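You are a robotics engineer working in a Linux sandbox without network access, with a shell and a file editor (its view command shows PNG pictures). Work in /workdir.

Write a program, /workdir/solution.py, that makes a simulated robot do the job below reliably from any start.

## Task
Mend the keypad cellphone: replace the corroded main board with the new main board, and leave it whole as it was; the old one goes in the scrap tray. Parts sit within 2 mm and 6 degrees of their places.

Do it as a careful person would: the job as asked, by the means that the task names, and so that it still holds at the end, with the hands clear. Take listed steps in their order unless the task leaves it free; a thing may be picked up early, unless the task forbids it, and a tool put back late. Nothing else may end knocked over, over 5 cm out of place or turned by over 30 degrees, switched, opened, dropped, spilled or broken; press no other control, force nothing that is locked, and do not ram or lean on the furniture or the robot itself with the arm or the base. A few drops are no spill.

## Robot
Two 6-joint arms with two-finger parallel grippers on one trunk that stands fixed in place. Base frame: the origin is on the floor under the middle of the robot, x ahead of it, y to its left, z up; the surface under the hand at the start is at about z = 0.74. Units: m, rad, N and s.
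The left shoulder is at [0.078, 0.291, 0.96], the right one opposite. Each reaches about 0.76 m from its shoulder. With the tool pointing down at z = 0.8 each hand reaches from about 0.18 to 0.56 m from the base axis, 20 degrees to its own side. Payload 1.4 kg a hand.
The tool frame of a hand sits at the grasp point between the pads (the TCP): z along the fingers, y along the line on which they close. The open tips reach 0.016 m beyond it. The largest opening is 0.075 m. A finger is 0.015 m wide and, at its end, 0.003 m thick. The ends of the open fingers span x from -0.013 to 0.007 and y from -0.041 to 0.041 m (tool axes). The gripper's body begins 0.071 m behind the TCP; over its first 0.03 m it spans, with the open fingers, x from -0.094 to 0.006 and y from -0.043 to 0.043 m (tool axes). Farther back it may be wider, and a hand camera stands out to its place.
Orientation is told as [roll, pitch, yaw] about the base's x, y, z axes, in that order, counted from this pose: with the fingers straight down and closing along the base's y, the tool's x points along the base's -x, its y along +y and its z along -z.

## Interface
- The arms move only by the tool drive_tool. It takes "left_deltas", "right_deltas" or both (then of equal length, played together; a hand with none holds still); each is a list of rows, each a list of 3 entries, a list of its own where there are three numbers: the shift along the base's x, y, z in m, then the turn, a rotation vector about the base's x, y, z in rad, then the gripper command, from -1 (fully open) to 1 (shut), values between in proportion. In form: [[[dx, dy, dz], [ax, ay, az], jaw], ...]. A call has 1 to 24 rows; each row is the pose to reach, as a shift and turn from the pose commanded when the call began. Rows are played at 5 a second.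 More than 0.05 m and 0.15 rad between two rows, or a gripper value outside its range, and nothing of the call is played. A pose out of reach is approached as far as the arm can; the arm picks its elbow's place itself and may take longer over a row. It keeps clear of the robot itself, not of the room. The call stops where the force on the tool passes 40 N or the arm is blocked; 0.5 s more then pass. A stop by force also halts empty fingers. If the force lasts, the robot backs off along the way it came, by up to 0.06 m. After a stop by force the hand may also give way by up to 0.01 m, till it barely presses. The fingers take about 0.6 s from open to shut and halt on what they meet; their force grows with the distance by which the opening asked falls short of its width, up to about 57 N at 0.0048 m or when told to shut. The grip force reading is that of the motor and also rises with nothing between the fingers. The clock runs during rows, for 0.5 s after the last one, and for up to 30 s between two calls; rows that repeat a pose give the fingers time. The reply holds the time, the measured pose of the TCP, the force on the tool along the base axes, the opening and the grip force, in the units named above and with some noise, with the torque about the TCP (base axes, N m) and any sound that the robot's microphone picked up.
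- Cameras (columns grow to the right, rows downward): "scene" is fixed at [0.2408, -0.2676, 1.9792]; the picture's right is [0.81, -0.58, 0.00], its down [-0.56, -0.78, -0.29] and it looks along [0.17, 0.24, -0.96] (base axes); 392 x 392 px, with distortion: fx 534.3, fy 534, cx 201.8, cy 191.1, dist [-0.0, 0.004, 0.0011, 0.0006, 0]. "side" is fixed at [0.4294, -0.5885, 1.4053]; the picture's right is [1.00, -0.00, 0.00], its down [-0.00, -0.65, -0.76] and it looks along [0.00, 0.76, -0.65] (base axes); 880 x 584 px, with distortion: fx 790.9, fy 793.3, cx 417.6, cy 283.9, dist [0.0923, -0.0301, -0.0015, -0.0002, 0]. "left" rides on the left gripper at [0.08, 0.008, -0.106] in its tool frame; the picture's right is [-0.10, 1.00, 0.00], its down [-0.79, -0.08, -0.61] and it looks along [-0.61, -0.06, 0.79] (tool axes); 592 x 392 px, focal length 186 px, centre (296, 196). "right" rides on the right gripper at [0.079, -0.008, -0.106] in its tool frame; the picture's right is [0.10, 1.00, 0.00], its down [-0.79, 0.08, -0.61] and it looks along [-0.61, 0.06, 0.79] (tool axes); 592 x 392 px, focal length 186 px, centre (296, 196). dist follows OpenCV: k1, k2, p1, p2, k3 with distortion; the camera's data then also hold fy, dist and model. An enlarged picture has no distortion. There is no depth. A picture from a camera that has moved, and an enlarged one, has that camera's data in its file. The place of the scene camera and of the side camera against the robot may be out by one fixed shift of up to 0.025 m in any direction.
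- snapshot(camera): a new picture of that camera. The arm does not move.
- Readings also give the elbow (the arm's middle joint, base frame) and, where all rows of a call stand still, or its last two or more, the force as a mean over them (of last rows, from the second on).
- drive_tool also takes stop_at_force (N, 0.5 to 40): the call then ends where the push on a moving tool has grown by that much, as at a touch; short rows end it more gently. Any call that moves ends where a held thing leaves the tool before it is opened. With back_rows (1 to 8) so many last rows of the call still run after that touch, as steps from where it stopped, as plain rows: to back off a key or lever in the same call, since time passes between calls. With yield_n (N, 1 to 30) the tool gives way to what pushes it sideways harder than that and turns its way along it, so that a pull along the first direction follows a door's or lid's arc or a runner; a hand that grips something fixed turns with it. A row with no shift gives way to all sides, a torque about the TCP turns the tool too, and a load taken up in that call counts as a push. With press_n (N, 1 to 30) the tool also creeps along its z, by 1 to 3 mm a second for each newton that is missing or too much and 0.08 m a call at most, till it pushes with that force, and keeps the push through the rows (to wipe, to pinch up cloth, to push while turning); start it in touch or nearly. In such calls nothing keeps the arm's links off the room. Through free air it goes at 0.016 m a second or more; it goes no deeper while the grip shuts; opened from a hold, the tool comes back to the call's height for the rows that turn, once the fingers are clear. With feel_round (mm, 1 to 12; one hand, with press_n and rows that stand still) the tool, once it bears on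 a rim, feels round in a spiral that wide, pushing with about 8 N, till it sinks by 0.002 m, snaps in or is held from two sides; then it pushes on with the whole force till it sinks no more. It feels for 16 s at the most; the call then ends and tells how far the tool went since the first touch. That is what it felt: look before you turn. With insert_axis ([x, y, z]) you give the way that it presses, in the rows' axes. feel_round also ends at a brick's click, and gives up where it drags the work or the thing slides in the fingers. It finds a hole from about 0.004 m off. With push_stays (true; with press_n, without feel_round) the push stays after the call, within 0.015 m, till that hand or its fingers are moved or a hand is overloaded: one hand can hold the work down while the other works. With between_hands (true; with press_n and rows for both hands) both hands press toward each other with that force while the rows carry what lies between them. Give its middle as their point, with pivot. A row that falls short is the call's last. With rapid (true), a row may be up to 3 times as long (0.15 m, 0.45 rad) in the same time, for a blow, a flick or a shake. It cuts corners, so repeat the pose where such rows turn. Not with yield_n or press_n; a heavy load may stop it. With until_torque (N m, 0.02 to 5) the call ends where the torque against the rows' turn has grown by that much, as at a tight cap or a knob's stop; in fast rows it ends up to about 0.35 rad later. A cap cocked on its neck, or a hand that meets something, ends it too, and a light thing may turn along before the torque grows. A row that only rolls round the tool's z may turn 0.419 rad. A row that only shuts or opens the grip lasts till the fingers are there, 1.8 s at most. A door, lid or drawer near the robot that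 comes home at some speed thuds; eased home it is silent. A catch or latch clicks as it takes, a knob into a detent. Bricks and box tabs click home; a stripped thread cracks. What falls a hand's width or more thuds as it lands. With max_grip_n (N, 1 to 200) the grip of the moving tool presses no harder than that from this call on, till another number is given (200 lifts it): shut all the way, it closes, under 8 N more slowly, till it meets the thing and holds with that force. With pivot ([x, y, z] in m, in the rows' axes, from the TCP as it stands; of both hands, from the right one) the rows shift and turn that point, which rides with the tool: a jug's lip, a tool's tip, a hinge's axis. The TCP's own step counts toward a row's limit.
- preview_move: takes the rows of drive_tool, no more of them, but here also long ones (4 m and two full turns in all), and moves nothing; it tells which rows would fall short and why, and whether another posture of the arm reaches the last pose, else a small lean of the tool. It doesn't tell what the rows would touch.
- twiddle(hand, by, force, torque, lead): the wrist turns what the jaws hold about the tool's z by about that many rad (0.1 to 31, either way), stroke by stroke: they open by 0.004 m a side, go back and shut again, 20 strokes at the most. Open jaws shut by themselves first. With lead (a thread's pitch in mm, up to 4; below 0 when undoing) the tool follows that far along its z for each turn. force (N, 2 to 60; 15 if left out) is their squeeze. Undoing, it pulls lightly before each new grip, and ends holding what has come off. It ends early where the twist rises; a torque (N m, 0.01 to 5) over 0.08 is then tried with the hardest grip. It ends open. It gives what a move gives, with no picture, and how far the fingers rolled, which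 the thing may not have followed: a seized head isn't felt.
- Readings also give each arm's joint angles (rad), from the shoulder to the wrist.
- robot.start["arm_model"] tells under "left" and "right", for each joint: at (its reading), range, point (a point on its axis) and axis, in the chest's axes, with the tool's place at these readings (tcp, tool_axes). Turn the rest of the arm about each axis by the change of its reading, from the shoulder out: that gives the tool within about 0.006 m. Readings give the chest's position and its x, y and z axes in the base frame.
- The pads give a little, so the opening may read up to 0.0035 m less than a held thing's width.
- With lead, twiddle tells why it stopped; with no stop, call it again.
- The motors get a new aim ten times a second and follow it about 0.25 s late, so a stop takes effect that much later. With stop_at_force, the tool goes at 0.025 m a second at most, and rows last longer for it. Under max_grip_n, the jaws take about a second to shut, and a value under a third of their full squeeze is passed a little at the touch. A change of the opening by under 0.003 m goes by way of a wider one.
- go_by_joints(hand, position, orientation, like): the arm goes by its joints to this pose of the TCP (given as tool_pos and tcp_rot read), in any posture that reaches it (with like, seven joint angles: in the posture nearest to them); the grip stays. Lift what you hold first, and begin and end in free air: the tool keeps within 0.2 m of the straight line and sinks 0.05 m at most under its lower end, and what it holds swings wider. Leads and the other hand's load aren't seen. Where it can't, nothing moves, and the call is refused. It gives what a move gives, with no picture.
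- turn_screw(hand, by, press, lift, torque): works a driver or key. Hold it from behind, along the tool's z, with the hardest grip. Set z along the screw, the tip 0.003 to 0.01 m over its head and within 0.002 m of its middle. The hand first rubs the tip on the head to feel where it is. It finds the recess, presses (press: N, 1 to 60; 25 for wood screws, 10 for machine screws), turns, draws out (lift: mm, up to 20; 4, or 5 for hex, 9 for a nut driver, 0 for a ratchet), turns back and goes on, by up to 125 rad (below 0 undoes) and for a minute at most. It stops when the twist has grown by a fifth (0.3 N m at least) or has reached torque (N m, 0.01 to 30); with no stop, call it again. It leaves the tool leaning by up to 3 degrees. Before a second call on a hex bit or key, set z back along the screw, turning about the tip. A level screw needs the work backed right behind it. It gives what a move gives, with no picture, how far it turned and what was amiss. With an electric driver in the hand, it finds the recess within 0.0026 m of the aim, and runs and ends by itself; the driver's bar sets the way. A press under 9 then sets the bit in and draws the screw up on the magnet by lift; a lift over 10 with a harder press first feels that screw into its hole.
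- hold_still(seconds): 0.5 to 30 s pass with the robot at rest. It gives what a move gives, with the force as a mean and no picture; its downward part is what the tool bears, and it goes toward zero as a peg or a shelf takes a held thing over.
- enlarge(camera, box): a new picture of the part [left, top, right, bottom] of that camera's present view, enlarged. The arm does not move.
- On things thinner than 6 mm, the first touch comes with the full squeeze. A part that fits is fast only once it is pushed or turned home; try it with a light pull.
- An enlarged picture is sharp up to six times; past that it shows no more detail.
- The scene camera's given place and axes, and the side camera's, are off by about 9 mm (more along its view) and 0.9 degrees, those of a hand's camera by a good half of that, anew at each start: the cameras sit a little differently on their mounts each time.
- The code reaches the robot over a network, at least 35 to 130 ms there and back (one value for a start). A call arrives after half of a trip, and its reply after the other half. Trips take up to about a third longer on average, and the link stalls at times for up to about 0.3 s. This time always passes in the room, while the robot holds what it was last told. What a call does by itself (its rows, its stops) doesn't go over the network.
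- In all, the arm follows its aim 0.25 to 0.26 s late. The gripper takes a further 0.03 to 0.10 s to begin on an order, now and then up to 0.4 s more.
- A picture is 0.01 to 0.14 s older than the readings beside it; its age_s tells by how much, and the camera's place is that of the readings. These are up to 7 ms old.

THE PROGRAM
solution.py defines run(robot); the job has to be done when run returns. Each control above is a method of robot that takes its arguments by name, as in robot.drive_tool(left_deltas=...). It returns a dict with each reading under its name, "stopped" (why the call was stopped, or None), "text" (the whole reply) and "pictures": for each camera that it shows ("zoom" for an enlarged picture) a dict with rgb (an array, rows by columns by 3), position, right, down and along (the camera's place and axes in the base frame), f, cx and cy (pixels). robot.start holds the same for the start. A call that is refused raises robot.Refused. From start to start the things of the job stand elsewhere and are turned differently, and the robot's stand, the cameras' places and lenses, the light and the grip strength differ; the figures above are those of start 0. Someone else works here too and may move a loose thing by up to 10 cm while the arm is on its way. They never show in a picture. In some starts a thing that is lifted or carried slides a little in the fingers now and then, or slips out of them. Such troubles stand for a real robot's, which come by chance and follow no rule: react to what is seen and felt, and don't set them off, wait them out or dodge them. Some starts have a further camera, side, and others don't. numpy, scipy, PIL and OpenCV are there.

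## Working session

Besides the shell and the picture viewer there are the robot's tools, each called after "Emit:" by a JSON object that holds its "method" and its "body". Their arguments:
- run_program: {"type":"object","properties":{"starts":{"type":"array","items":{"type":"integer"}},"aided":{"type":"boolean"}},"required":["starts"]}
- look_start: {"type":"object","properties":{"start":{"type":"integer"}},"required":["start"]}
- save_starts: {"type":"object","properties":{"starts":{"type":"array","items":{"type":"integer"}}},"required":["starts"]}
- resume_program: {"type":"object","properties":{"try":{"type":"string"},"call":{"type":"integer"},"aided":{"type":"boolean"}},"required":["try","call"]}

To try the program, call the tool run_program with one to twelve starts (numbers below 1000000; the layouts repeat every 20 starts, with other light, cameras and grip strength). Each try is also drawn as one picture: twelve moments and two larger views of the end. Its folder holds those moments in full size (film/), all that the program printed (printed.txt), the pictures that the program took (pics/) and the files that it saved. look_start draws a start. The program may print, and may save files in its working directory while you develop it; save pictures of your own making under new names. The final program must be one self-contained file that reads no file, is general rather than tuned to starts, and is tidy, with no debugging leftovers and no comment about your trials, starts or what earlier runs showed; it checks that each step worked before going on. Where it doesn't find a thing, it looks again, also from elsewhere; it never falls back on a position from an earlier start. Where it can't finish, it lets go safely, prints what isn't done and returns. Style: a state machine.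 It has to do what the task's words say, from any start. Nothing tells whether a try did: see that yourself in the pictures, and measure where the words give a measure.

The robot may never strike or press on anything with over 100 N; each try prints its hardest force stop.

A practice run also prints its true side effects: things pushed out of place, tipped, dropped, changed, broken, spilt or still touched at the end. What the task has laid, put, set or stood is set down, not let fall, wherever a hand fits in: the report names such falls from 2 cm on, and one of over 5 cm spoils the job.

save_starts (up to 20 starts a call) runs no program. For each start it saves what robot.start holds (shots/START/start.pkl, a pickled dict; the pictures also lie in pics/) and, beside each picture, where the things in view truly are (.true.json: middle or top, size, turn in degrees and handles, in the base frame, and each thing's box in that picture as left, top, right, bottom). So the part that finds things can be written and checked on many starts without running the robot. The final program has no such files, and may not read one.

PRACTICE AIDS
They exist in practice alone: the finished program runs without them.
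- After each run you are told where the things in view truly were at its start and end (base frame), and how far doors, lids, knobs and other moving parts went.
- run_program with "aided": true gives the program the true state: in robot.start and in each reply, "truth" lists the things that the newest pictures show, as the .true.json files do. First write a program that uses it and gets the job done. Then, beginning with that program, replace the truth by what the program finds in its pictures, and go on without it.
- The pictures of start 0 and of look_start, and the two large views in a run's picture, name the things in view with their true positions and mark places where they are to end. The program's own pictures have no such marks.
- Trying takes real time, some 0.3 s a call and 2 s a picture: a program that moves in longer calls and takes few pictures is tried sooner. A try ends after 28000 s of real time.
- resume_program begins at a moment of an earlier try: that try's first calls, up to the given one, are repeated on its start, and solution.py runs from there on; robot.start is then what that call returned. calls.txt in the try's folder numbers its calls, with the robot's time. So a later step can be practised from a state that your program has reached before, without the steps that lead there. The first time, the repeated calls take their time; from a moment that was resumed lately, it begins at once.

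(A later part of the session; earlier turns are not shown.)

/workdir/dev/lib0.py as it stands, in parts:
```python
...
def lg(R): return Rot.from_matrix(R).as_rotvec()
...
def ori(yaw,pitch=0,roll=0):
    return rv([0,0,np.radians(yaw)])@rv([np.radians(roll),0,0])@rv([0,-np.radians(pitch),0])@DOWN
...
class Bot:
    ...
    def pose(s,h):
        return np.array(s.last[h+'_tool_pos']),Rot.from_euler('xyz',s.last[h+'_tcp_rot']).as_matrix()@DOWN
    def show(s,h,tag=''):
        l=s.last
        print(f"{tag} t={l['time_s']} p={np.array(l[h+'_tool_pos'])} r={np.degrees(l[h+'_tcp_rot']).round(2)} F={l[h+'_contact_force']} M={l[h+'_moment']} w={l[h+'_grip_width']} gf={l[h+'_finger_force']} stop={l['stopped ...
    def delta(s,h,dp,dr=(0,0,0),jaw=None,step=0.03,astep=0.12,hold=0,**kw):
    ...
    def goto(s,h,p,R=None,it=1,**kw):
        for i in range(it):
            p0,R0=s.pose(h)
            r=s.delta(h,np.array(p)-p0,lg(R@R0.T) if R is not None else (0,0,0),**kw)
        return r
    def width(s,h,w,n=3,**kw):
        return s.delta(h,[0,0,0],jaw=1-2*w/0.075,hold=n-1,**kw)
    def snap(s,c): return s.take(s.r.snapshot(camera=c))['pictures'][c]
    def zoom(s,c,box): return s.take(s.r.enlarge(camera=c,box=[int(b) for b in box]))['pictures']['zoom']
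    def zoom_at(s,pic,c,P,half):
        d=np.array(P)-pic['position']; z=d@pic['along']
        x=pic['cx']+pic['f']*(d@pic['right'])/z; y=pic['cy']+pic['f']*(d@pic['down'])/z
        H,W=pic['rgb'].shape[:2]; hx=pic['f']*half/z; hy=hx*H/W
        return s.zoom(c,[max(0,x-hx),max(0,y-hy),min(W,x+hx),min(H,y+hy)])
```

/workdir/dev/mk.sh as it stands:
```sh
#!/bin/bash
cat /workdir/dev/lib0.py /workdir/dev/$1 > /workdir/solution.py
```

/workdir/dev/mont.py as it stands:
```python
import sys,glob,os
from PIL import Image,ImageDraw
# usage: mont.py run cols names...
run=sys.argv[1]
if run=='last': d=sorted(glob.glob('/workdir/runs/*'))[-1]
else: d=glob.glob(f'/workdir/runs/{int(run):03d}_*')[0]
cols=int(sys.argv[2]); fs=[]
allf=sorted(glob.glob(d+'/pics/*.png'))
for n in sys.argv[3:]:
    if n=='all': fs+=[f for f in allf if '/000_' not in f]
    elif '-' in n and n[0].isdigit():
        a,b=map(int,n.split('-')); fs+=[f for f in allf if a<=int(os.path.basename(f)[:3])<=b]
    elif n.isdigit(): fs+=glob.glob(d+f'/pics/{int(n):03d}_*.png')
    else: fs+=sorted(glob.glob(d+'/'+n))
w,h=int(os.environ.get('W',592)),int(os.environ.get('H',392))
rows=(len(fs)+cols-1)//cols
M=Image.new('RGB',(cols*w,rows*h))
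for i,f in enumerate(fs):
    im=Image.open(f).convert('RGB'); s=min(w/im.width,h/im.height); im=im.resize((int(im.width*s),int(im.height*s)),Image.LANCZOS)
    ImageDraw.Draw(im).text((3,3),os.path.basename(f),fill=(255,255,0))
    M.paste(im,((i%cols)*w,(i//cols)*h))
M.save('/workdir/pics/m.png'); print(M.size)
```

Emit:
{"method": "run_program", "body": {"starts": [0], "aided": true}}

```text
start 0: the program ran to its end; ended at 15 s after 17 calls; force stops 0; side effects: kp cover is still touched; picture: runs/005_start0/film.png
truly, at the start (base frame, m): new main board middle [0.528, -0.015, 0.76], turned -45.0 degrees; front shell middle [0.432, 0.08, 0.771], turned -45.0 degrees; orange back cover middle [0.432, 0.08, 0.78], turned -45.0 degrees; scrap top [0.571, -0.101, 0.752], turned 133.0 degrees; phone holder middle [0.432, 0.08, 0.758], turned -45.0 degrees; repair board middle [0.418, 0.066, 0.748], turned -45.0 degrees; scrap tray middle [0.571, -0.101, 0.76], turned 133.0 degrees; repair leaflet middle [0.599, 0.252, 0.873], turned -45.0 degrees
truly, at the end (base frame, m): new main board middle [0.528, -0.015, 0.76], turned -45.0 degrees; keypad phone battery middle [0.416, 0.064, 0.779], turned -45.0 degrees; front shell middle [0.432, 0.08, 0.771], turned -45.0 degrees; inner frame middle [0.432, 0.08, 0.778], turned -45.0 degrees; orange back cover middle [0.431, 0.081, 0.802], turned -45.0 degrees; corroded main board middle [0.432, 0.08, 0.776], turned -45.0 degrees; scrap top [0.571, -0.101, 0.752], turned 133.0 degrees; phone holder middle [0.432, 0.08, 0.758], turned -45.0 degrees; repair board middle [0.418, 0.066, 0.748], turned -45.0 degrees; repair leaflet middle [0.599, 0.252, 0.873], turned -45.0 degrees;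 scrap tray middle [0.571, -0.101, 0.76], turned 133.0 degrees
 t=5.0 p=[0.4332 0.0801 0.8311] r=[-0.17  0.06 45.21] F=[-2.0, 0.9, 0.9] M=[0.03, 0.07, 0.0] w=0.0751 gf=0.0 stop=None []
 t=6.1 p=[0.434  0.0802 0.7929] r=[-0.17  0.   45.21] F=[-0.9, 0.3, 2.7] M=[0.02, 0.11, 0.01] w=0.0751 gf=0.0 stop=None []
 t=8.7 p=[0.4322 0.0803 0.7914] r=[ 0.29  0.11 45.09] F=[-0.8, 0.3, 0.9] M=[-0.02, 0.0, 0.0] w=0.0536 gf=28.0 stop=None []
up t=10.0 p=[0.4319 0.0805 0.7918] r=[ 0.4   0.23 45.09] F=[-0.1, -0.7, -2.6] M=[-0.04, 0.03, 0.0] w=0.0536 gf=28.6 stop=None []
up t=11.2 p=[0.4312 0.081  0.7975] r=[ 0.57  0.17 45.09] F=[-0.7, -0.3, -0.7] M=[0.0, -0.04, -0.01] w=0.0536 gf=28.6 stop=None ['heard: pop']
up t=12.4 p=[0.4315 0.0817 0.8033] r=[ 0.8   0.29 45.09] F=[-7.0, 2.8, -1.1] M=[0.0, -0.07, 0.04] w=0.0536 gf=28.8 stop=None []
up t=13.6 p=[0.4302 0.081  0.8088] r=[ 0.8   0.29 44.98] F=[0.7, -0.3, -1.7] M=[0.01, -0.04, -0.04] w=0.0536 gf=28.8 stop=None []
up t=14.8 p=[0.4305 0.0812 0.8139] r=[ 0.8   0.29 44.98] F=[-0.1, 0.1, -0.9] M=[-0.04, -0.05, 0.01] w=0.0536 gf=28.1 stop=None []
{'new main board': ([0.528, -0.015, 0.76], [0.045, 0.117, 0.008]), 'front shell': ([0.432, 0.08, 0.771], [0.054, 0.126, 0.013]), 'orange back cover': ([0.431, 0.081, 0.802], [0.054, 0.126, 0.015]), 'scrap': (None, [0.094, 0.159]), 'phone holder': ([0.432, 0.08, 0.758], [0.1, 0.17, 0.021]), 'repair board': ([0.418, 0.066, 0.748], [0.66, 0.27, 0.016]), 'scrap tray': ([0.571, -0.101, 0.76], [0.1, 0.165, 0.025]), 'repair leaflet': ([0.599, 0.252, 0.873], [0.42, 0.193, 0.265]), 'keypad phone battery': ([0.416, 0.064, 0.779], [0.034, 0.05, 0.007]), 'inner frame': ([0.432, 0.08, 0.778], [0.047, 0.119, 0.009]), 'corroded main board': ([0.432, 0.08, 0.776], [0.045, 0.117, 0.008])}
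```

```bash
cd /workdir/dev; W=660 H=438 python3 mont.py last 3 all
```

```text
(1980, 1314)
```

View /workdir/pics/m.png

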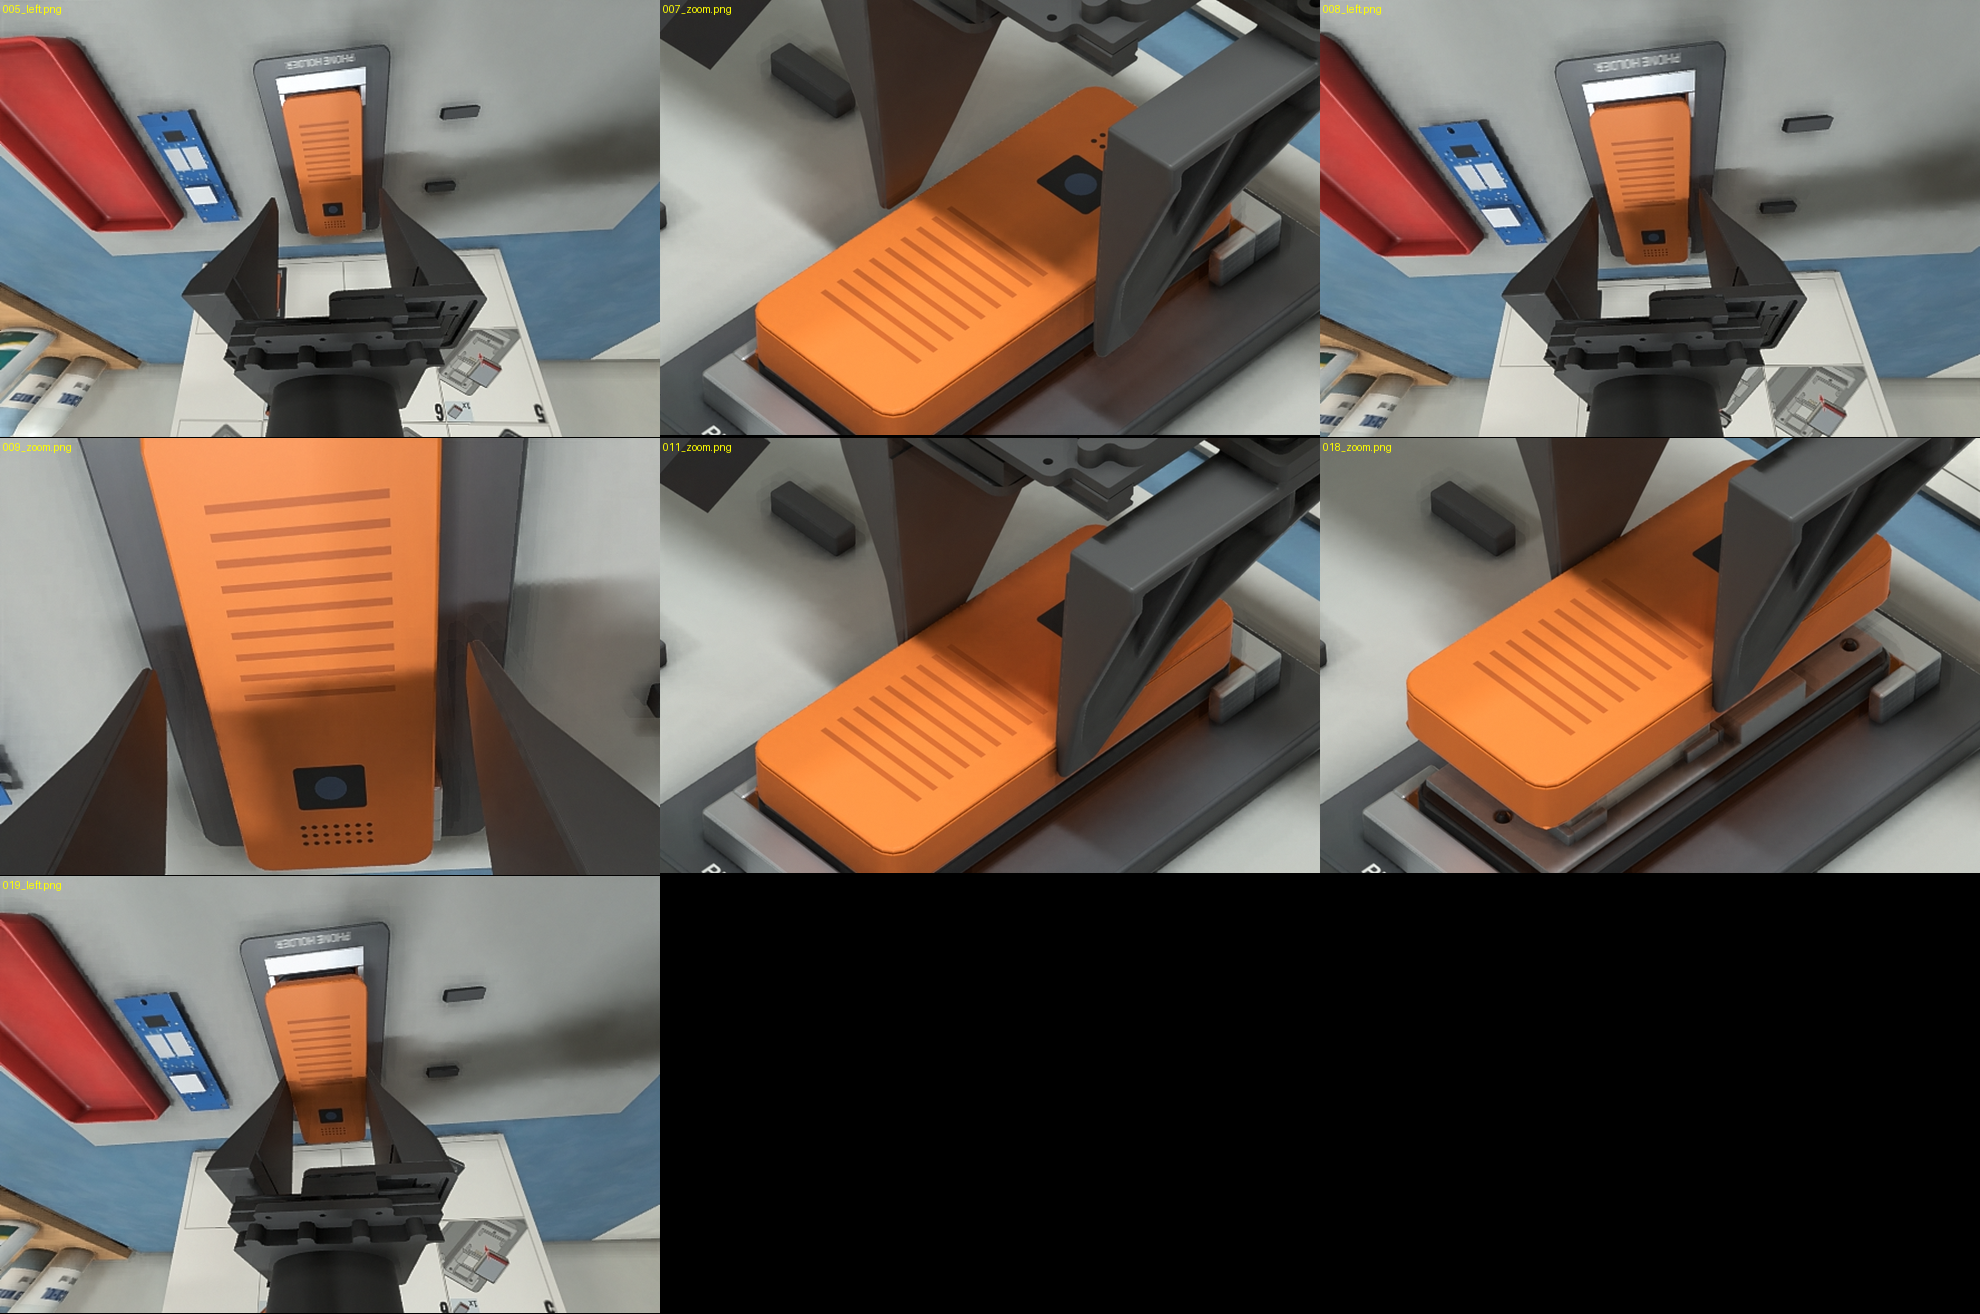

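```bash
cd /workdir/dev; cat > e4.py <<'E'
def run(robot):
    b=Bot(robot); h='left'; b.jaw[h]=1
    P=np.array([0.432,0.08,0.771])
    side=b.snap('side')
    b.delta(h,[0,0,0.02])
    Q=P-0.17*U
    b.goto(h,[Q[0],Q[1],0.83],ori(45)); b.show(h)
    b.goto(h,[Q[0],Q[1],0.775],ori(45)); b.show(h)
    b.delta(h,[0,0,-0.02],step=0.002,stop_at_force=5); b.show(h)
    b.width(h,0.075); b.show(h)
    b.goto(h,[Q[0],Q[1],0.86],ori(45)); 
    b.zoom_at(side,'side',P+[0,0,0.005],0.075)
    scene=b.snap('scene')
    b.zoom_at(scene,'scene',P+[0,0,0.005],0.075)
    Q=P+0.06*V
    b.goto(h,[Q[0],Q[1],0.83],ori(45)); 
    b.goto(h,[Q[0],Q[1],0.81],ori(45)); b.show(h)
    pic=b.snap(h)
    b.zoom_at(pic,h,P-0.045*V,0.05)
    b.zoom_at(pic,h,P,0.05)
    b.zoom_at(pic,h,P+0.04*V,0.05)
    print({k:(v.get('centre'),v['size'],v.get('foot_top_z')) for k,v in b.truth.items()})
E
./mk.sh e4.py
```

```text
(no output)
```

Emit:
{"method": "resume_program", "body": {"try": "runs/005_start0", "call": 17, "aided": true}}

```text
start 0: the program ran to its end; ended at 27 s after 16 calls; force stops 0; side effects: none; picture: runs/006_start0/film.png
truly, at the start (base frame, m): new main board middle [0.528, -0.015, 0.76], turned -45.0 degrees; front shell middle [0.432, 0.08, 0.771], turned -45.0 degrees; orange back cover middle [0.432, 0.08, 0.78], turned -45.0 degrees; scrap top [0.571, -0.101, 0.752], turned 133.0 degrees; phone holder middle [0.432, 0.08, 0.758], turned -45.0 degrees; repair board middle [0.418, 0.066, 0.748], turned -45.0 degrees; scrap tray middle [0.571, -0.101, 0.76], turned 133.0 degrees; repair leaflet middle [0.599, 0.252, 0.873], turned -45.0 degrees
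truly, at the end (base frame, m): new main board middle [0.528, -0.015, 0.76], turned -45.0 degrees; keypad phone battery middle [0.416, 0.064, 0.779], turned -45.0 degrees; loudspeaker middle [0.464, 0.112, 0.78], turned -45.0 degrees; front shell middle [0.432, 0.08, 0.771], turned -45.0 degrees; inner frame middle [0.432, 0.08, 0.778], turned -45.0 degrees; orange back cover middle [0.313, 0.201, 0.756], turned -45.0 degrees; corroded main board middle [0.432, 0.08, 0.776], turned -45.0 degrees; scrap top [0.571, -0.101, 0.752], turned 133.0 degrees; phone holder middle [0.432, 0.08, 0.758], turned -45.0 degrees; repair board middle [0.418, 0.066, 0.748], turned -45.0 degrees; repair leaflet middle [0.599, 0.252, 0.873], turned -45.0 degrees; scrap tray middle [0.571, -0.101, 0.76], turned 133.0 degrees
 t=17.7 p=[0.314  0.1998 0.8351] r=[ 0.11  0.   45.32] F=[3.9, -0.8, 0.3] M=[0.05, 0.08, 0.06] w=0.0537 gf=28.2 stop=None []
 t=18.9 p=[0.314  0.2011 0.7761] r=[-0.4  -0.29 45.26] F=[0.8, 0.7, 1.4] M=[0.04, 0.05, 0.01] w=0.0537 gf=28.4 stop=None []
 t=21.0 p=[0.3124 0.2012 0.7669] r=[-0.17 -0.17 45.21] F=[-0.3, 0.1, 0.3] M=[-0.01, 0.06, -0.04] w=0.0537 gf=28.3 stop=stopped in row 8 (left hand): the force on the tool changed by as much as was asked; the commanded pose now lies on the row's line, as far along as the tool got ["stopped in row 8 (left hand): the force on the tool changed by as much as was asked; the commanded pose now lies on the row's line, as far along as the tool got"]
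 t=22.4 p=[0.3123 0.2011 0.7669] r=[-0.17 -0.17 45.21] F=[-0.3, -0.5, -0.4] M=[0.02, -0.02, 0.02] w=0.0743 gf=0.1 stop=None []
 t=26.9 p=[0.4751 0.1224 0.8116] r=[-0.29  0.11 45.03] F=[2.2, -0.4, 0.6] M=[0.03, 0.06, -0.08] w=0.0743 gf=0.0 stop=None []
{'new main board': ([0.528, -0.015, 0.76], [0.045, 0.117, 0.008], [0.756, 0.764]), 'front shell': ([0.432, 0.08, 0.771], [0.054, 0.126, 0.013], [0.764, 0.777]), 'orange back cover': ([0.313, 0.201, 0.756], [0.054, 0.126, 0.015], [0.748, 0.763]), 'scrap': (None, [0.094, 0.159], None), 'phone holder': ([0.432, 0.08, 0.758], [0.1, 0.17, 0.021], [0.748, 0.769]), 'repair board': ([0.418, 0.066, 0.748], [0.66, 0.27, 0.016], [0.74, 0.756]), 'repair leaflet': ([0.599, 0.252, 0.873], [0.42, 0.193, 0.265], [0.74, 1.005]), 'scrap tray': ([0.571, -0.101, 0.76], [0.1, 0.165, 0.025], [0.748, 0.773]), 'keypad phone battery': ([0.416, 0.064, 0.779], [0.034, 0.05, 0.007], [0.776, 0.783]), 'inner frame': ([0.432, 0.08, 0.778], [0.047, 0.119, 0.009], [0.773, 0.782]), 'loudspeaker': ([0.464, 0.112, 0.78], [0.022, 0.016, 0.008], [0.776, 0.784]), 'corroded main board': ([0.432, 0.08, 0.776], [0.045, 0.117, 0.008], [0.772, 0.78])}
```

```bash
cd /workdir/dev; ls ../runs; W=880 H=584 python3 mont.py last 2 'pics/*zoom.png'
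```

```text
002_start12
003_start12
004_start0
005_start0
006_start0
(1760, 1752)
```

View /workdir/pics/m.png

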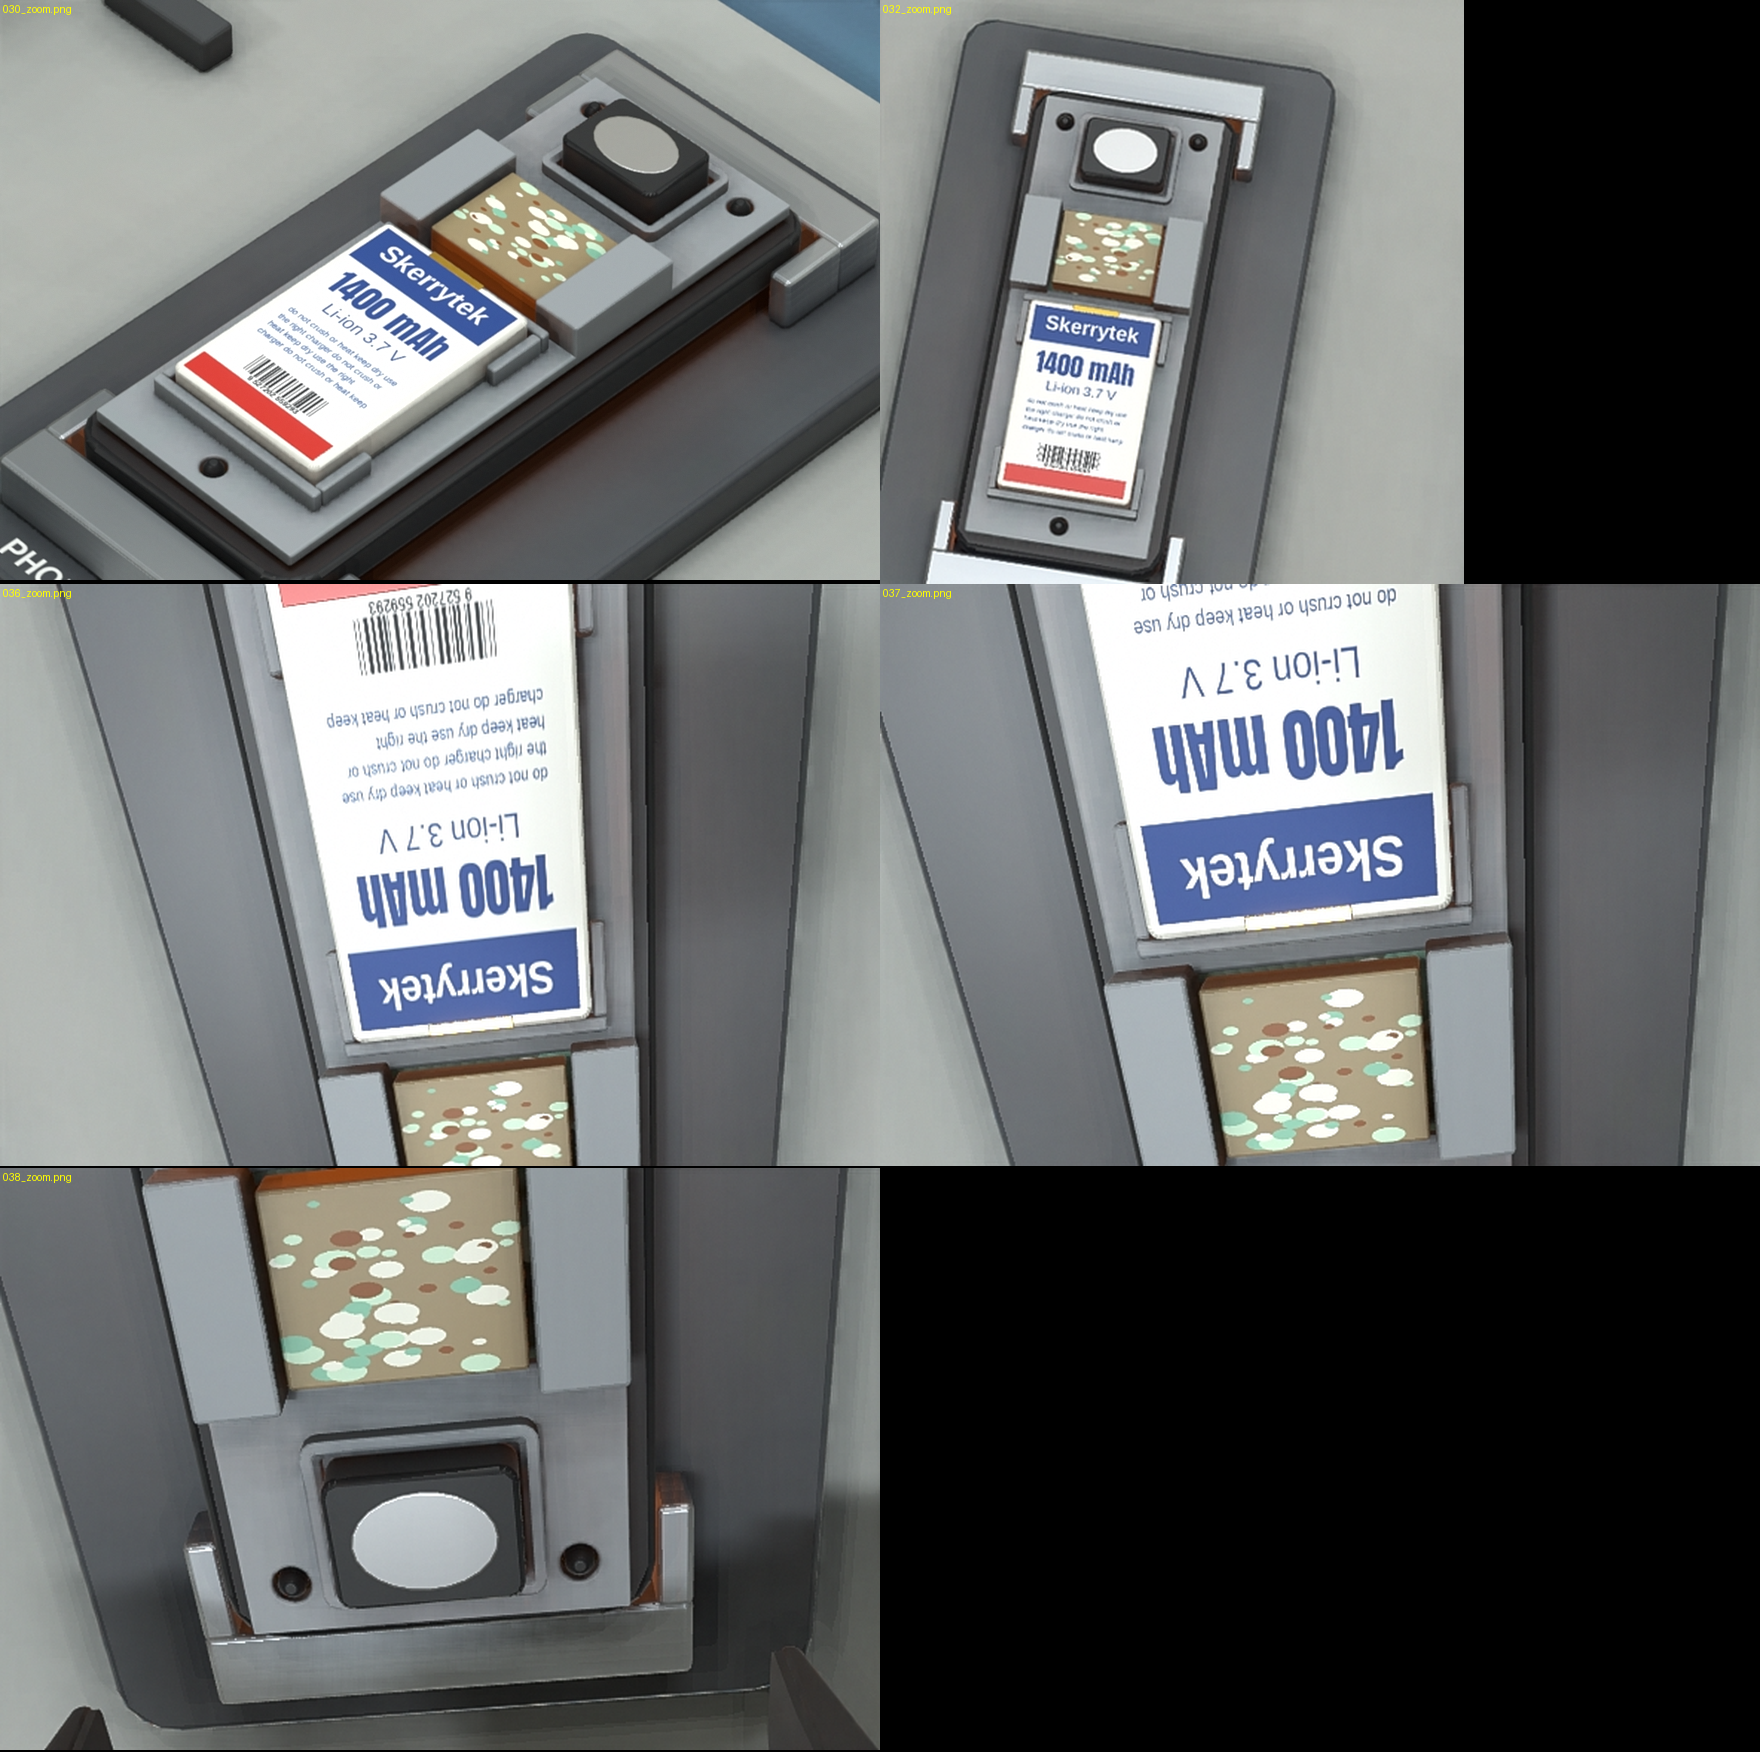

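```bash
cd /workdir/dev; cat > e5.py <<'E'
def run(robot):
    b=Bot(robot); h='left'; b.jaw[h]=-1
    P=np.array([0.432,0.08,0.771])
    side=b.snap('side')
    Q=P+0.018*V
    b.goto(h,[Q[0],Q[1],0.81],ori(45)); 
    b.goto(h,[Q[0],Q[1],0.794],ori(45)); b.show(h)
    b.width(h,0,max_grip_n=25); b.show(h)
    b.zoom_at(side,'side',P+[0,0,0.005],0.075)
    for i in range(4):
        b.delta(h,[0,0,0.006],step=0.002,stop_at_force=12); b.show(h,'up')
    b.zoom_at(side,'side',P+[0,0,0.005],0.075)
    print({k:(v.get('centre'),v['size'],v.get('foot_top_z')) for k,v in b.truth.items()})
E
./mk.sh e5.py; tail -2 ../runs/006*/calls.txt
```

```text
32 27.2 s enlarge
33 27.3 s enlarge
```

Emit:
{"method": "resume_program", "body": {"try": "runs/006_start0", "call": 33, "aided": true}}

```text
start 0: the program ran to its end; ended at 37 s after 10 calls; force stops 0; side effects: none; picture: runs/007_start0/film.png
truly, at the start (base frame, m): new main board middle [0.528, -0.015, 0.76], turned -45.0 degrees; front shell middle [0.432, 0.08, 0.771], turned -45.0 degrees; orange back cover middle [0.432, 0.08, 0.78], turned -45.0 degrees; scrap top [0.571, -0.101, 0.752], turned 133.0 degrees; phone holder middle [0.432, 0.08, 0.758], turned -45.0 degrees; repair board middle [0.418, 0.066, 0.748], turned -45.0 degrees; scrap tray middle [0.571, -0.101, 0.76], turned 133.0 degrees; repair leaflet middle [0.599, 0.252, 0.873], turned -45.0 degrees
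truly, at the end (base frame, m): new main board middle [0.528, -0.015, 0.76], turned -45.0 degrees; keypad phone battery middle [0.416, 0.064, 0.779], turned -45.0 degrees; loudspeaker middle [0.464, 0.112, 0.78], turned -45.0 degrees; front shell middle [0.432, 0.08, 0.771], turned -45.0 degrees; inner frame middle [0.432, 0.08, 0.778], turned -45.0 degrees; orange back cover middle [0.314, 0.201, 0.756], turned -45.0 degrees; corroded main board middle [0.432, 0.08, 0.776], turned -45.0 degrees; scrap top [0.571, -0.101, 0.752], turned 133.0 degrees; phone holder middle [0.432, 0.08, 0.758], turned -45.0 degrees; repair board middle [0.418, 0.066, 0.748], turned -45.0 degrees; repair leaflet middle [0.599, 0.252, 0.873], turned -45.0 degrees; scrap tray middle [0.571, -0.101, 0.76], turned 133.0 degrees
 t=28.9 p=[0.4467 0.0923 0.7994] r=[-0.46 -0.23 45.21] F=[-6.2, 3.1, 2.1] M=[0.02, 0.06, 0.05] w=0.0747 gf=0.0 stop=None []
 t=31.7 p=[0.4442 0.0925 0.797 ] r=[-0.11 -0.11 45.09] F=[1.7, -0.4, 0.0] M=[0.05, 0.07, -0.01] w=0.0461 gf=21.8 stop=None []
up t=33.0 p=[0.4443 0.0927 0.7978] r=[-0.11 -0.11 45.21] F=[1.5, -0.4, -2.9] M=[0.01, -0.03, 0.0] w=0.0461 gf=21.8 stop=None []
up t=34.4 p=[0.4434 0.0933 0.8032] r=[ 0.11 -0.11 45.09] F=[5.5, -1.8, 0.3] M=[-0.03, 0.08, -0.05] w=0.03 gf=0.1 stop=stopped in row 3 (left hand): the held thing left the tool; the commanded pose is now the measured one ['stopped in row 3 (left hand): the held thing left the tool; the commanded pose is now the measured one']
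up t=35.6 p=[0.4416 0.0941 0.8047] r=[ 0.57  0.23 44.98] F=[-6.2, 2.7, 0.3] M=[0.0, -0.11, -0.03] w=0.006 gf=0.2 stop=None []
up t=36.8 p=[0.4416 0.0952 0.8096] r=[ 0.69  0.17 45.32] F=[0.9, -0.8, -1.0] M=[0.01, -0.05, -0.02] w=0.0 gf=43.7 stop=None []
{'new main board': ([0.528, -0.015, 0.76], [0.045, 0.117, 0.008], [0.756, 0.764]), 'keypad phone battery': ([0.416, 0.064, 0.779], [0.034, 0.05, 0.007], [0.776, 0.783]), 'loudspeaker': ([0.464, 0.112, 0.78], [0.022, 0.016, 0.008], [0.776, 0.784]), 'front shell': ([0.432, 0.08, 0.771], [0.054, 0.126, 0.013], [0.764, 0.777]), 'inner frame': ([0.432, 0.08, 0.778], [0.047, 0.119, 0.009], [0.773, 0.782]), 'orange back cover': ([0.314, 0.201, 0.756], [0.054, 0.126, 0.015], [0.748, 0.763]), 'corroded main board': ([0.432, 0.08, 0.776], [0.045, 0.117, 0.008], [0.772, 0.78]), 'scrap': (None, [0.094, 0.159], None), 'phone holder': ([0.432, 0.08, 0.758], [0.1, 0.17, 0.021], [0.748, 0.769]), 'repair board': ([0.418, 0.066, 0.748], [0.66, 0.27, 0.016], [0.74, 0.756]), 'repair leaflet': ([0.599, 0.252, 0.873], [0.42, 0.193, 0.265], [0.74, 1.005]), 'scrap tray': ([0.571, -0.101, 0.76], [0.1, 0.165, 0.025], [0.748, 0.773])}
```

```bash
cd /workdir/dev; W=880 H=584 python3 mont.py last 2 'pics/*zoom.png'
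```

```text
(1760, 1168)
```

View /workdir/pics/m.png

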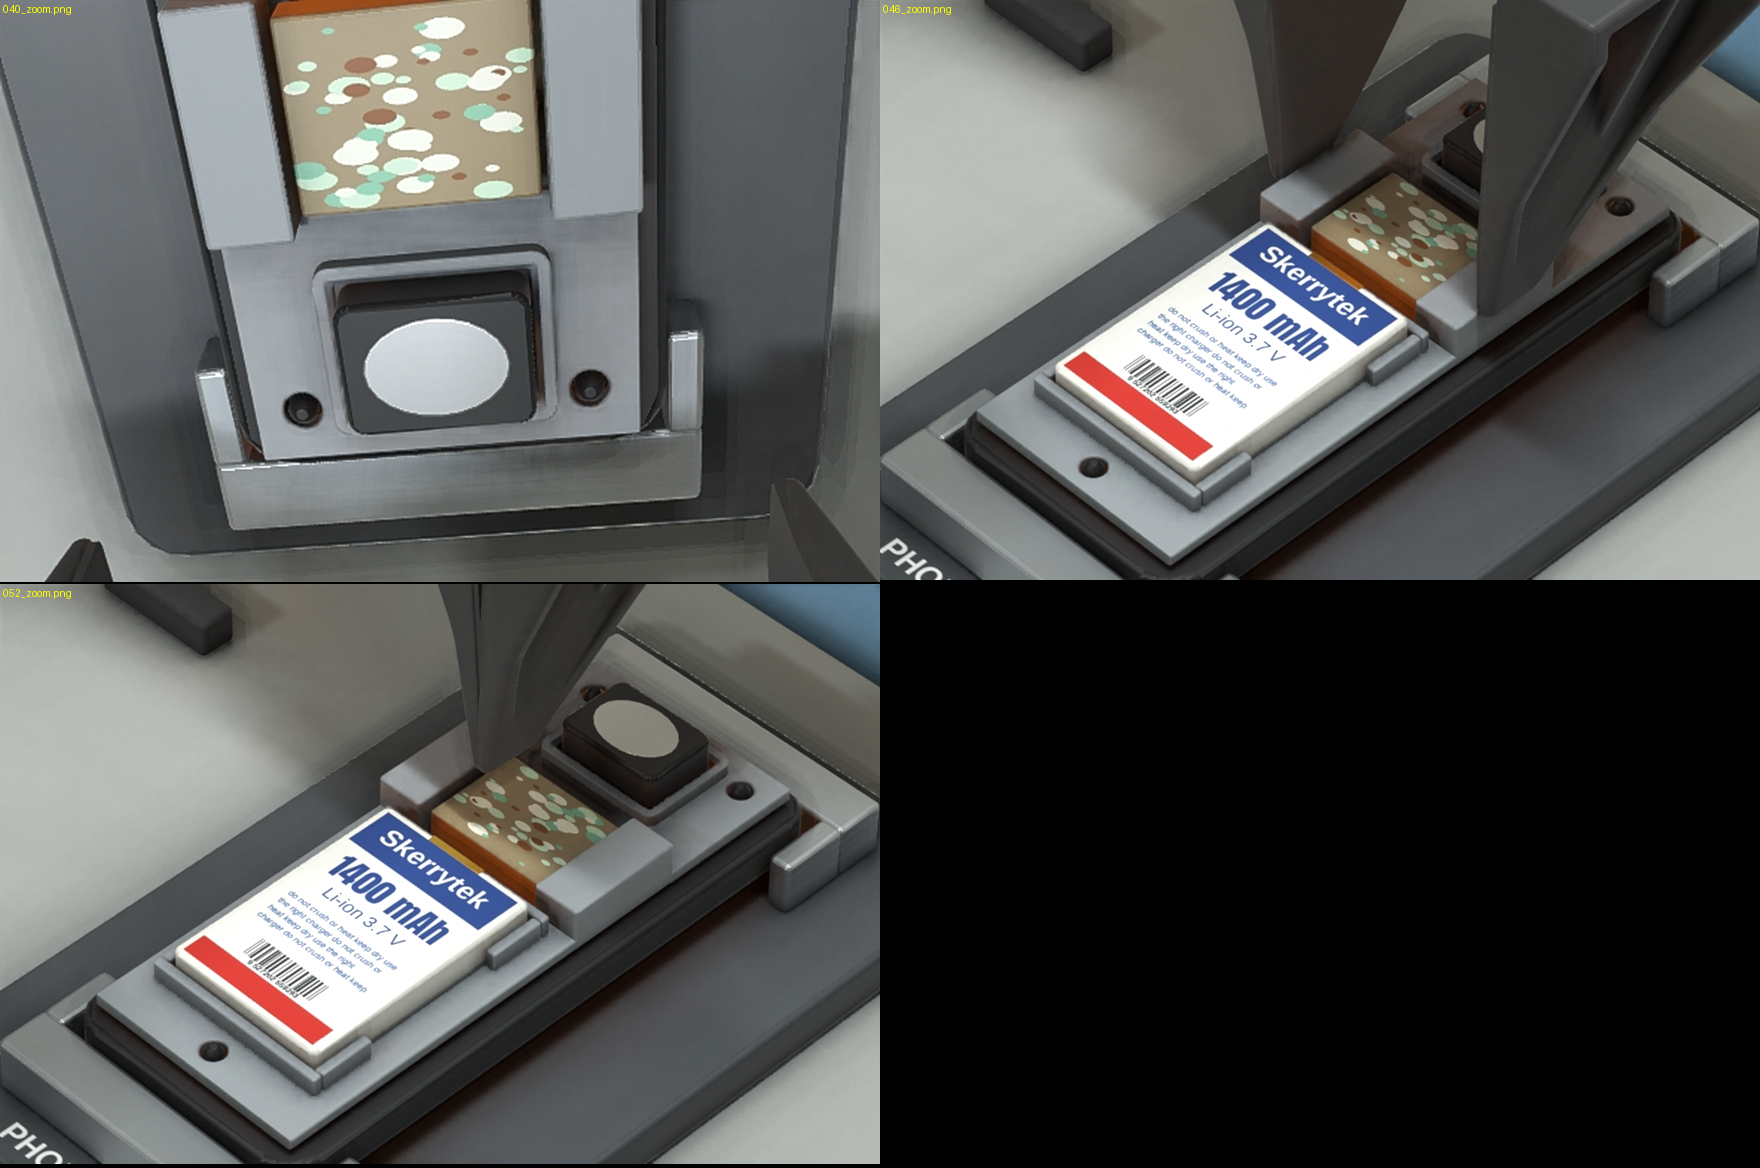

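```bash
cd /workdir/dev; cat >> lib0.py <<'E'
    def settle(s,h,p,R,tol=0.0007,n=6,**kw):
        for i in range(n):
            p0,R0=s.pose(h); e=np.array(p)-p0; a=lg(R@R0.T)
            if np.linalg.norm(e)<tol and np.linalg.norm(a)<0.012: break
            s.delta(h,e*(1 if i==0 else 0.8),a*(1 if i==0 else 0.5),**kw)
    def tr(s,*names):
        print('  truth',{k:(v.get('centre'),v['yaw'],v.get('tilt')) for k,v in s.truth.items() if any(n in k for n in names)})
E
cat > e5.py <<'E'
def run(robot):
    b=Bot(robot); h='left'; b.jaw[h]=-1
    P=np.array([0.432,0.08,0.771])
    side=b.snap('side')
    Q=P+0.016*V
    b.goto(h,[Q[0],Q[1],0.81],ori(45)); 
    b.settle(h,[Q[0],Q[1],0.7925],ori(45)); b.show(h)
    b.width(h,0,max_grip_n=30); b.show(h)
    b.zoom_at(side,'side',P+[0,0,0.005],0.075)
    for i in range(4):
        b.delta(h,[0,0,0.006],step=0.002,stop_at_force=12); b.show(h,'up')
    b.zoom_at(side,'side',P+[0,0,0.005],0.075)
    b.tr('frame','batt','speak','corr')
E
./mk.sh e5.py
```

```text
(no output)
```

Emit:
{"method": "resume_program", "body": {"try": "runs/006_start0", "call": 33, "aided": true}}

```text
start 0: the program ran to its end; ended at 40 s after 15 calls; force stops 0; side effects: kp frame is still touched; picture: runs/008_start0/film.png
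truly, at the start (base frame, m): new main board middle [0.528, -0.015, 0.76], turned -45.0 degrees; front shell middle [0.432, 0.08, 0.771], turned -45.0 degrees; orange back cover middle [0.432, 0.08, 0.78], turned -45.0 degrees; scrap top [0.571, -0.101, 0.752], turned 133.0 degrees; phone holder middle [0.432, 0.08, 0.758], turned -45.0 degrees; repair board middle [0.418, 0.066, 0.748], turned -45.0 degrees; scrap tray middle [0.571, -0.101, 0.76], turned 133.0 degrees; repair leaflet middle [0.599, 0.252, 0.873], turned -45.0 degrees
truly, at the end (base frame, m): new main board middle [0.528, -0.015, 0.76], turned -45.0 degrees; keypad phone battery middle [0.413, 0.065, 0.794], turned -45.0 degrees; loudspeaker middle [0.461, 0.113, 0.795], turned -45.0 degrees; front shell middle [0.432, 0.08, 0.771], turned -45.0 degrees; inner frame middle [0.429, 0.081, 0.793], turned -45.0 degrees; orange back cover middle [0.314, 0.201, 0.756], turned -45.0 degrees; corroded main board middle [0.432, 0.08, 0.776], turned -45.0 degrees; scrap top [0.571, -0.101, 0.752], turned 133.0 degrees; phone holder middle [0.432, 0.08, 0.758], turned -45.0 degrees; repair board middle [0.418, 0.066, 0.748], turned -45.0 degrees; repair leaflet middle [0.599, 0.252, 0.873], turned -45.0 degrees; scrap tray middle [0.571, -0.101, 0.76], turned 133.0 degrees
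 t=32.9 p=[0.444  0.0913 0.7926] r=[ 0.    0.   44.98] F=[-2.1, 0.5, 1.3] M=[0.01, -0.07, 0.01] w=0.0742 gf=0.1 stop=None []
 t=35.3 p=[0.4431 0.0917 0.7924] r=[ 0.11 -0.06 44.81] F=[2.1, -0.6, 0.7] M=[0.03, -0.03, 0.02] w=0.0462 gf=26.8 stop=None []
up t=36.6 p=[0.4427 0.0915 0.793 ] r=[ 0.23  0.   44.81] F=[4.3, -2.5, -2.4] M=[-0.04, 0.03, -0.02] w=0.0462 gf=27.5 stop=None []
up t=37.8 p=[0.442  0.0924 0.7973] r=[ 0.69  0.23 44.81] F=[-0.9, 0.0, -1.9] M=[-0.03, -0.03, 0.01] w=0.0462 gf=27.1 stop=None ['heard: pop']
up t=39.0 p=[0.4402 0.0919 0.8021] r=[ 0.97  0.29 44.69] F=[-5.6, 3.7, -0.6] M=[-0.02, 0.02, -0.01] w=0.0462 gf=27.6 stop=None []
up t=40.2 p=[0.4403 0.0936 0.8076] r=[ 0.97  0.29 44.81] F=[-0.1, -0.1, -2.1] M=[-0.03, -0.04, -0.02] w=0.0462 gf=27.0 stop=None []
  truth {'keypad phone battery': ([0.413, 0.065, 0.794], -45.0, 1), 'loudspeaker': ([0.461, 0.113, 0.795], -45.0, 1), 'inner frame': ([0.429, 0.081, 0.793], -45.0, 1), 'corroded main board': ([0.432, 0.08, 0.776], -45.0, 0)}
```

```bash
cd /workdir/dev; W=700 H=464 python3 mont.py last 3 'pics/*zoom.png'
```

```text
(2100, 464)
```

View /workdir/pics/m.png

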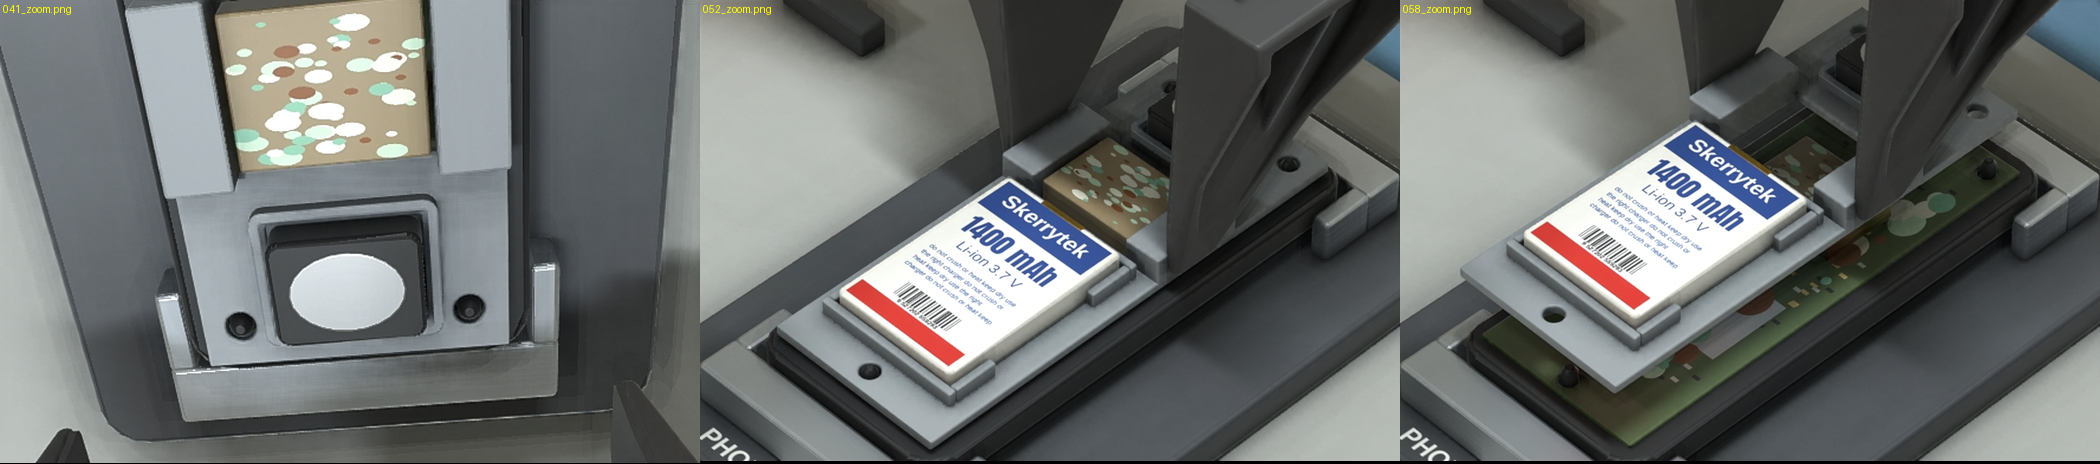

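```bash
cd /workdir/dev; cat > geo.py <<'E'
import numpy as np, json, cv2
np.set_printoptions(precision=4,suppress=True,linewidth=200)
U=np.array([.70711,-.70711,0]);V=np.array([.70711,.70711,0]);Z=np.array([0,0,1.])
def load(f):
    p=json.load(open(f+'.json')); p={k:(np.array(v) if isinstance(v,list) else v) for k,v in p.items()}
    p['rgb']=cv2.imread(f+'.png')[:,:,::-1].copy(); return p
def back(p,x,y,z):
    d=p['along']+p['right']*(x-p['cx'])/p['f']+p['down']*(y-p['cy'])/p['f']
    return p['position']+d*(z-p['position'][2])/d[2]
E
python3 -c "
from geo import *
p=load('../runs/002_start12/pics/008_zoom')
c=np.mean([back(p,*q,0.787) for q in [(375,778-580),(485,860-580),(806,696-580),(690,628-580)]],0)
for q in [(299,706-580),(469,635-580)]:
    d=back(p,*q,0.756)-c; print(d@U,d@V)
"
cat > e6.py <<'E'
def run(robot):
    b=Bot(robot); h='left'; b.jaw[h]=1
    P=np.array([0.432,0.08,0.771])
    side=b.snap('side'); scene=b.snap('scene')
    b.delta(h,[0,0,0.015]); b.snap(h)
    Q=P+0.016*V-0.11*U
    b.goto(h,[Q[0],Q[1],0.82],ori(45)); 
    b.settle(h,[Q[0],Q[1],0.785],ori(45)); b.show(h)
    b.delta(h,[0,0,-0.02],step=0.002,stop_at_force=4); b.show(h)
    b.width(h,0.065); b.show(h)
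    b.delta(h,[0,0,0.04]); b.snap(h)
    b.zoom_at(side,'side',P+[0,0,0.005],0.075)
    b.zoom_at(scene,'scene',P+[0,0,0.005],0.075)
    Q=P+0.018*V
    b.goto(h,[Q[0],Q[1],0.815],ori(45),jaw=0); 
    b.snap(h); b.zoom(h,[150,0,450,198])
    b.settle(h,[Q[0],Q[1],0.792],ori(45)); b.show(h)
    b.width(h,0,max_grip_n=30); b.show(h)
    b.zoom_at(side,'side',P+[0,0,0.005],0.075)
    for i in range(4):
        b.delta(h,[0,0,0.006],step=0.002,stop_at_force=12); b.show(h,'up')
    b.zoom_at(side,'side',P+[0,0,0.005],0.075)
    b.zoom(h,[150,0,450,198])
    b.tr('frame','batt','speak','corr')
E
./mk.sh e6.py; tail -1 ../runs/008*/calls.txt
```

```text
-0.1110015589711365 -0.033342026550799375
-0.10924966066787782 0.03489384280772961
48 40.3 s enlarge
```

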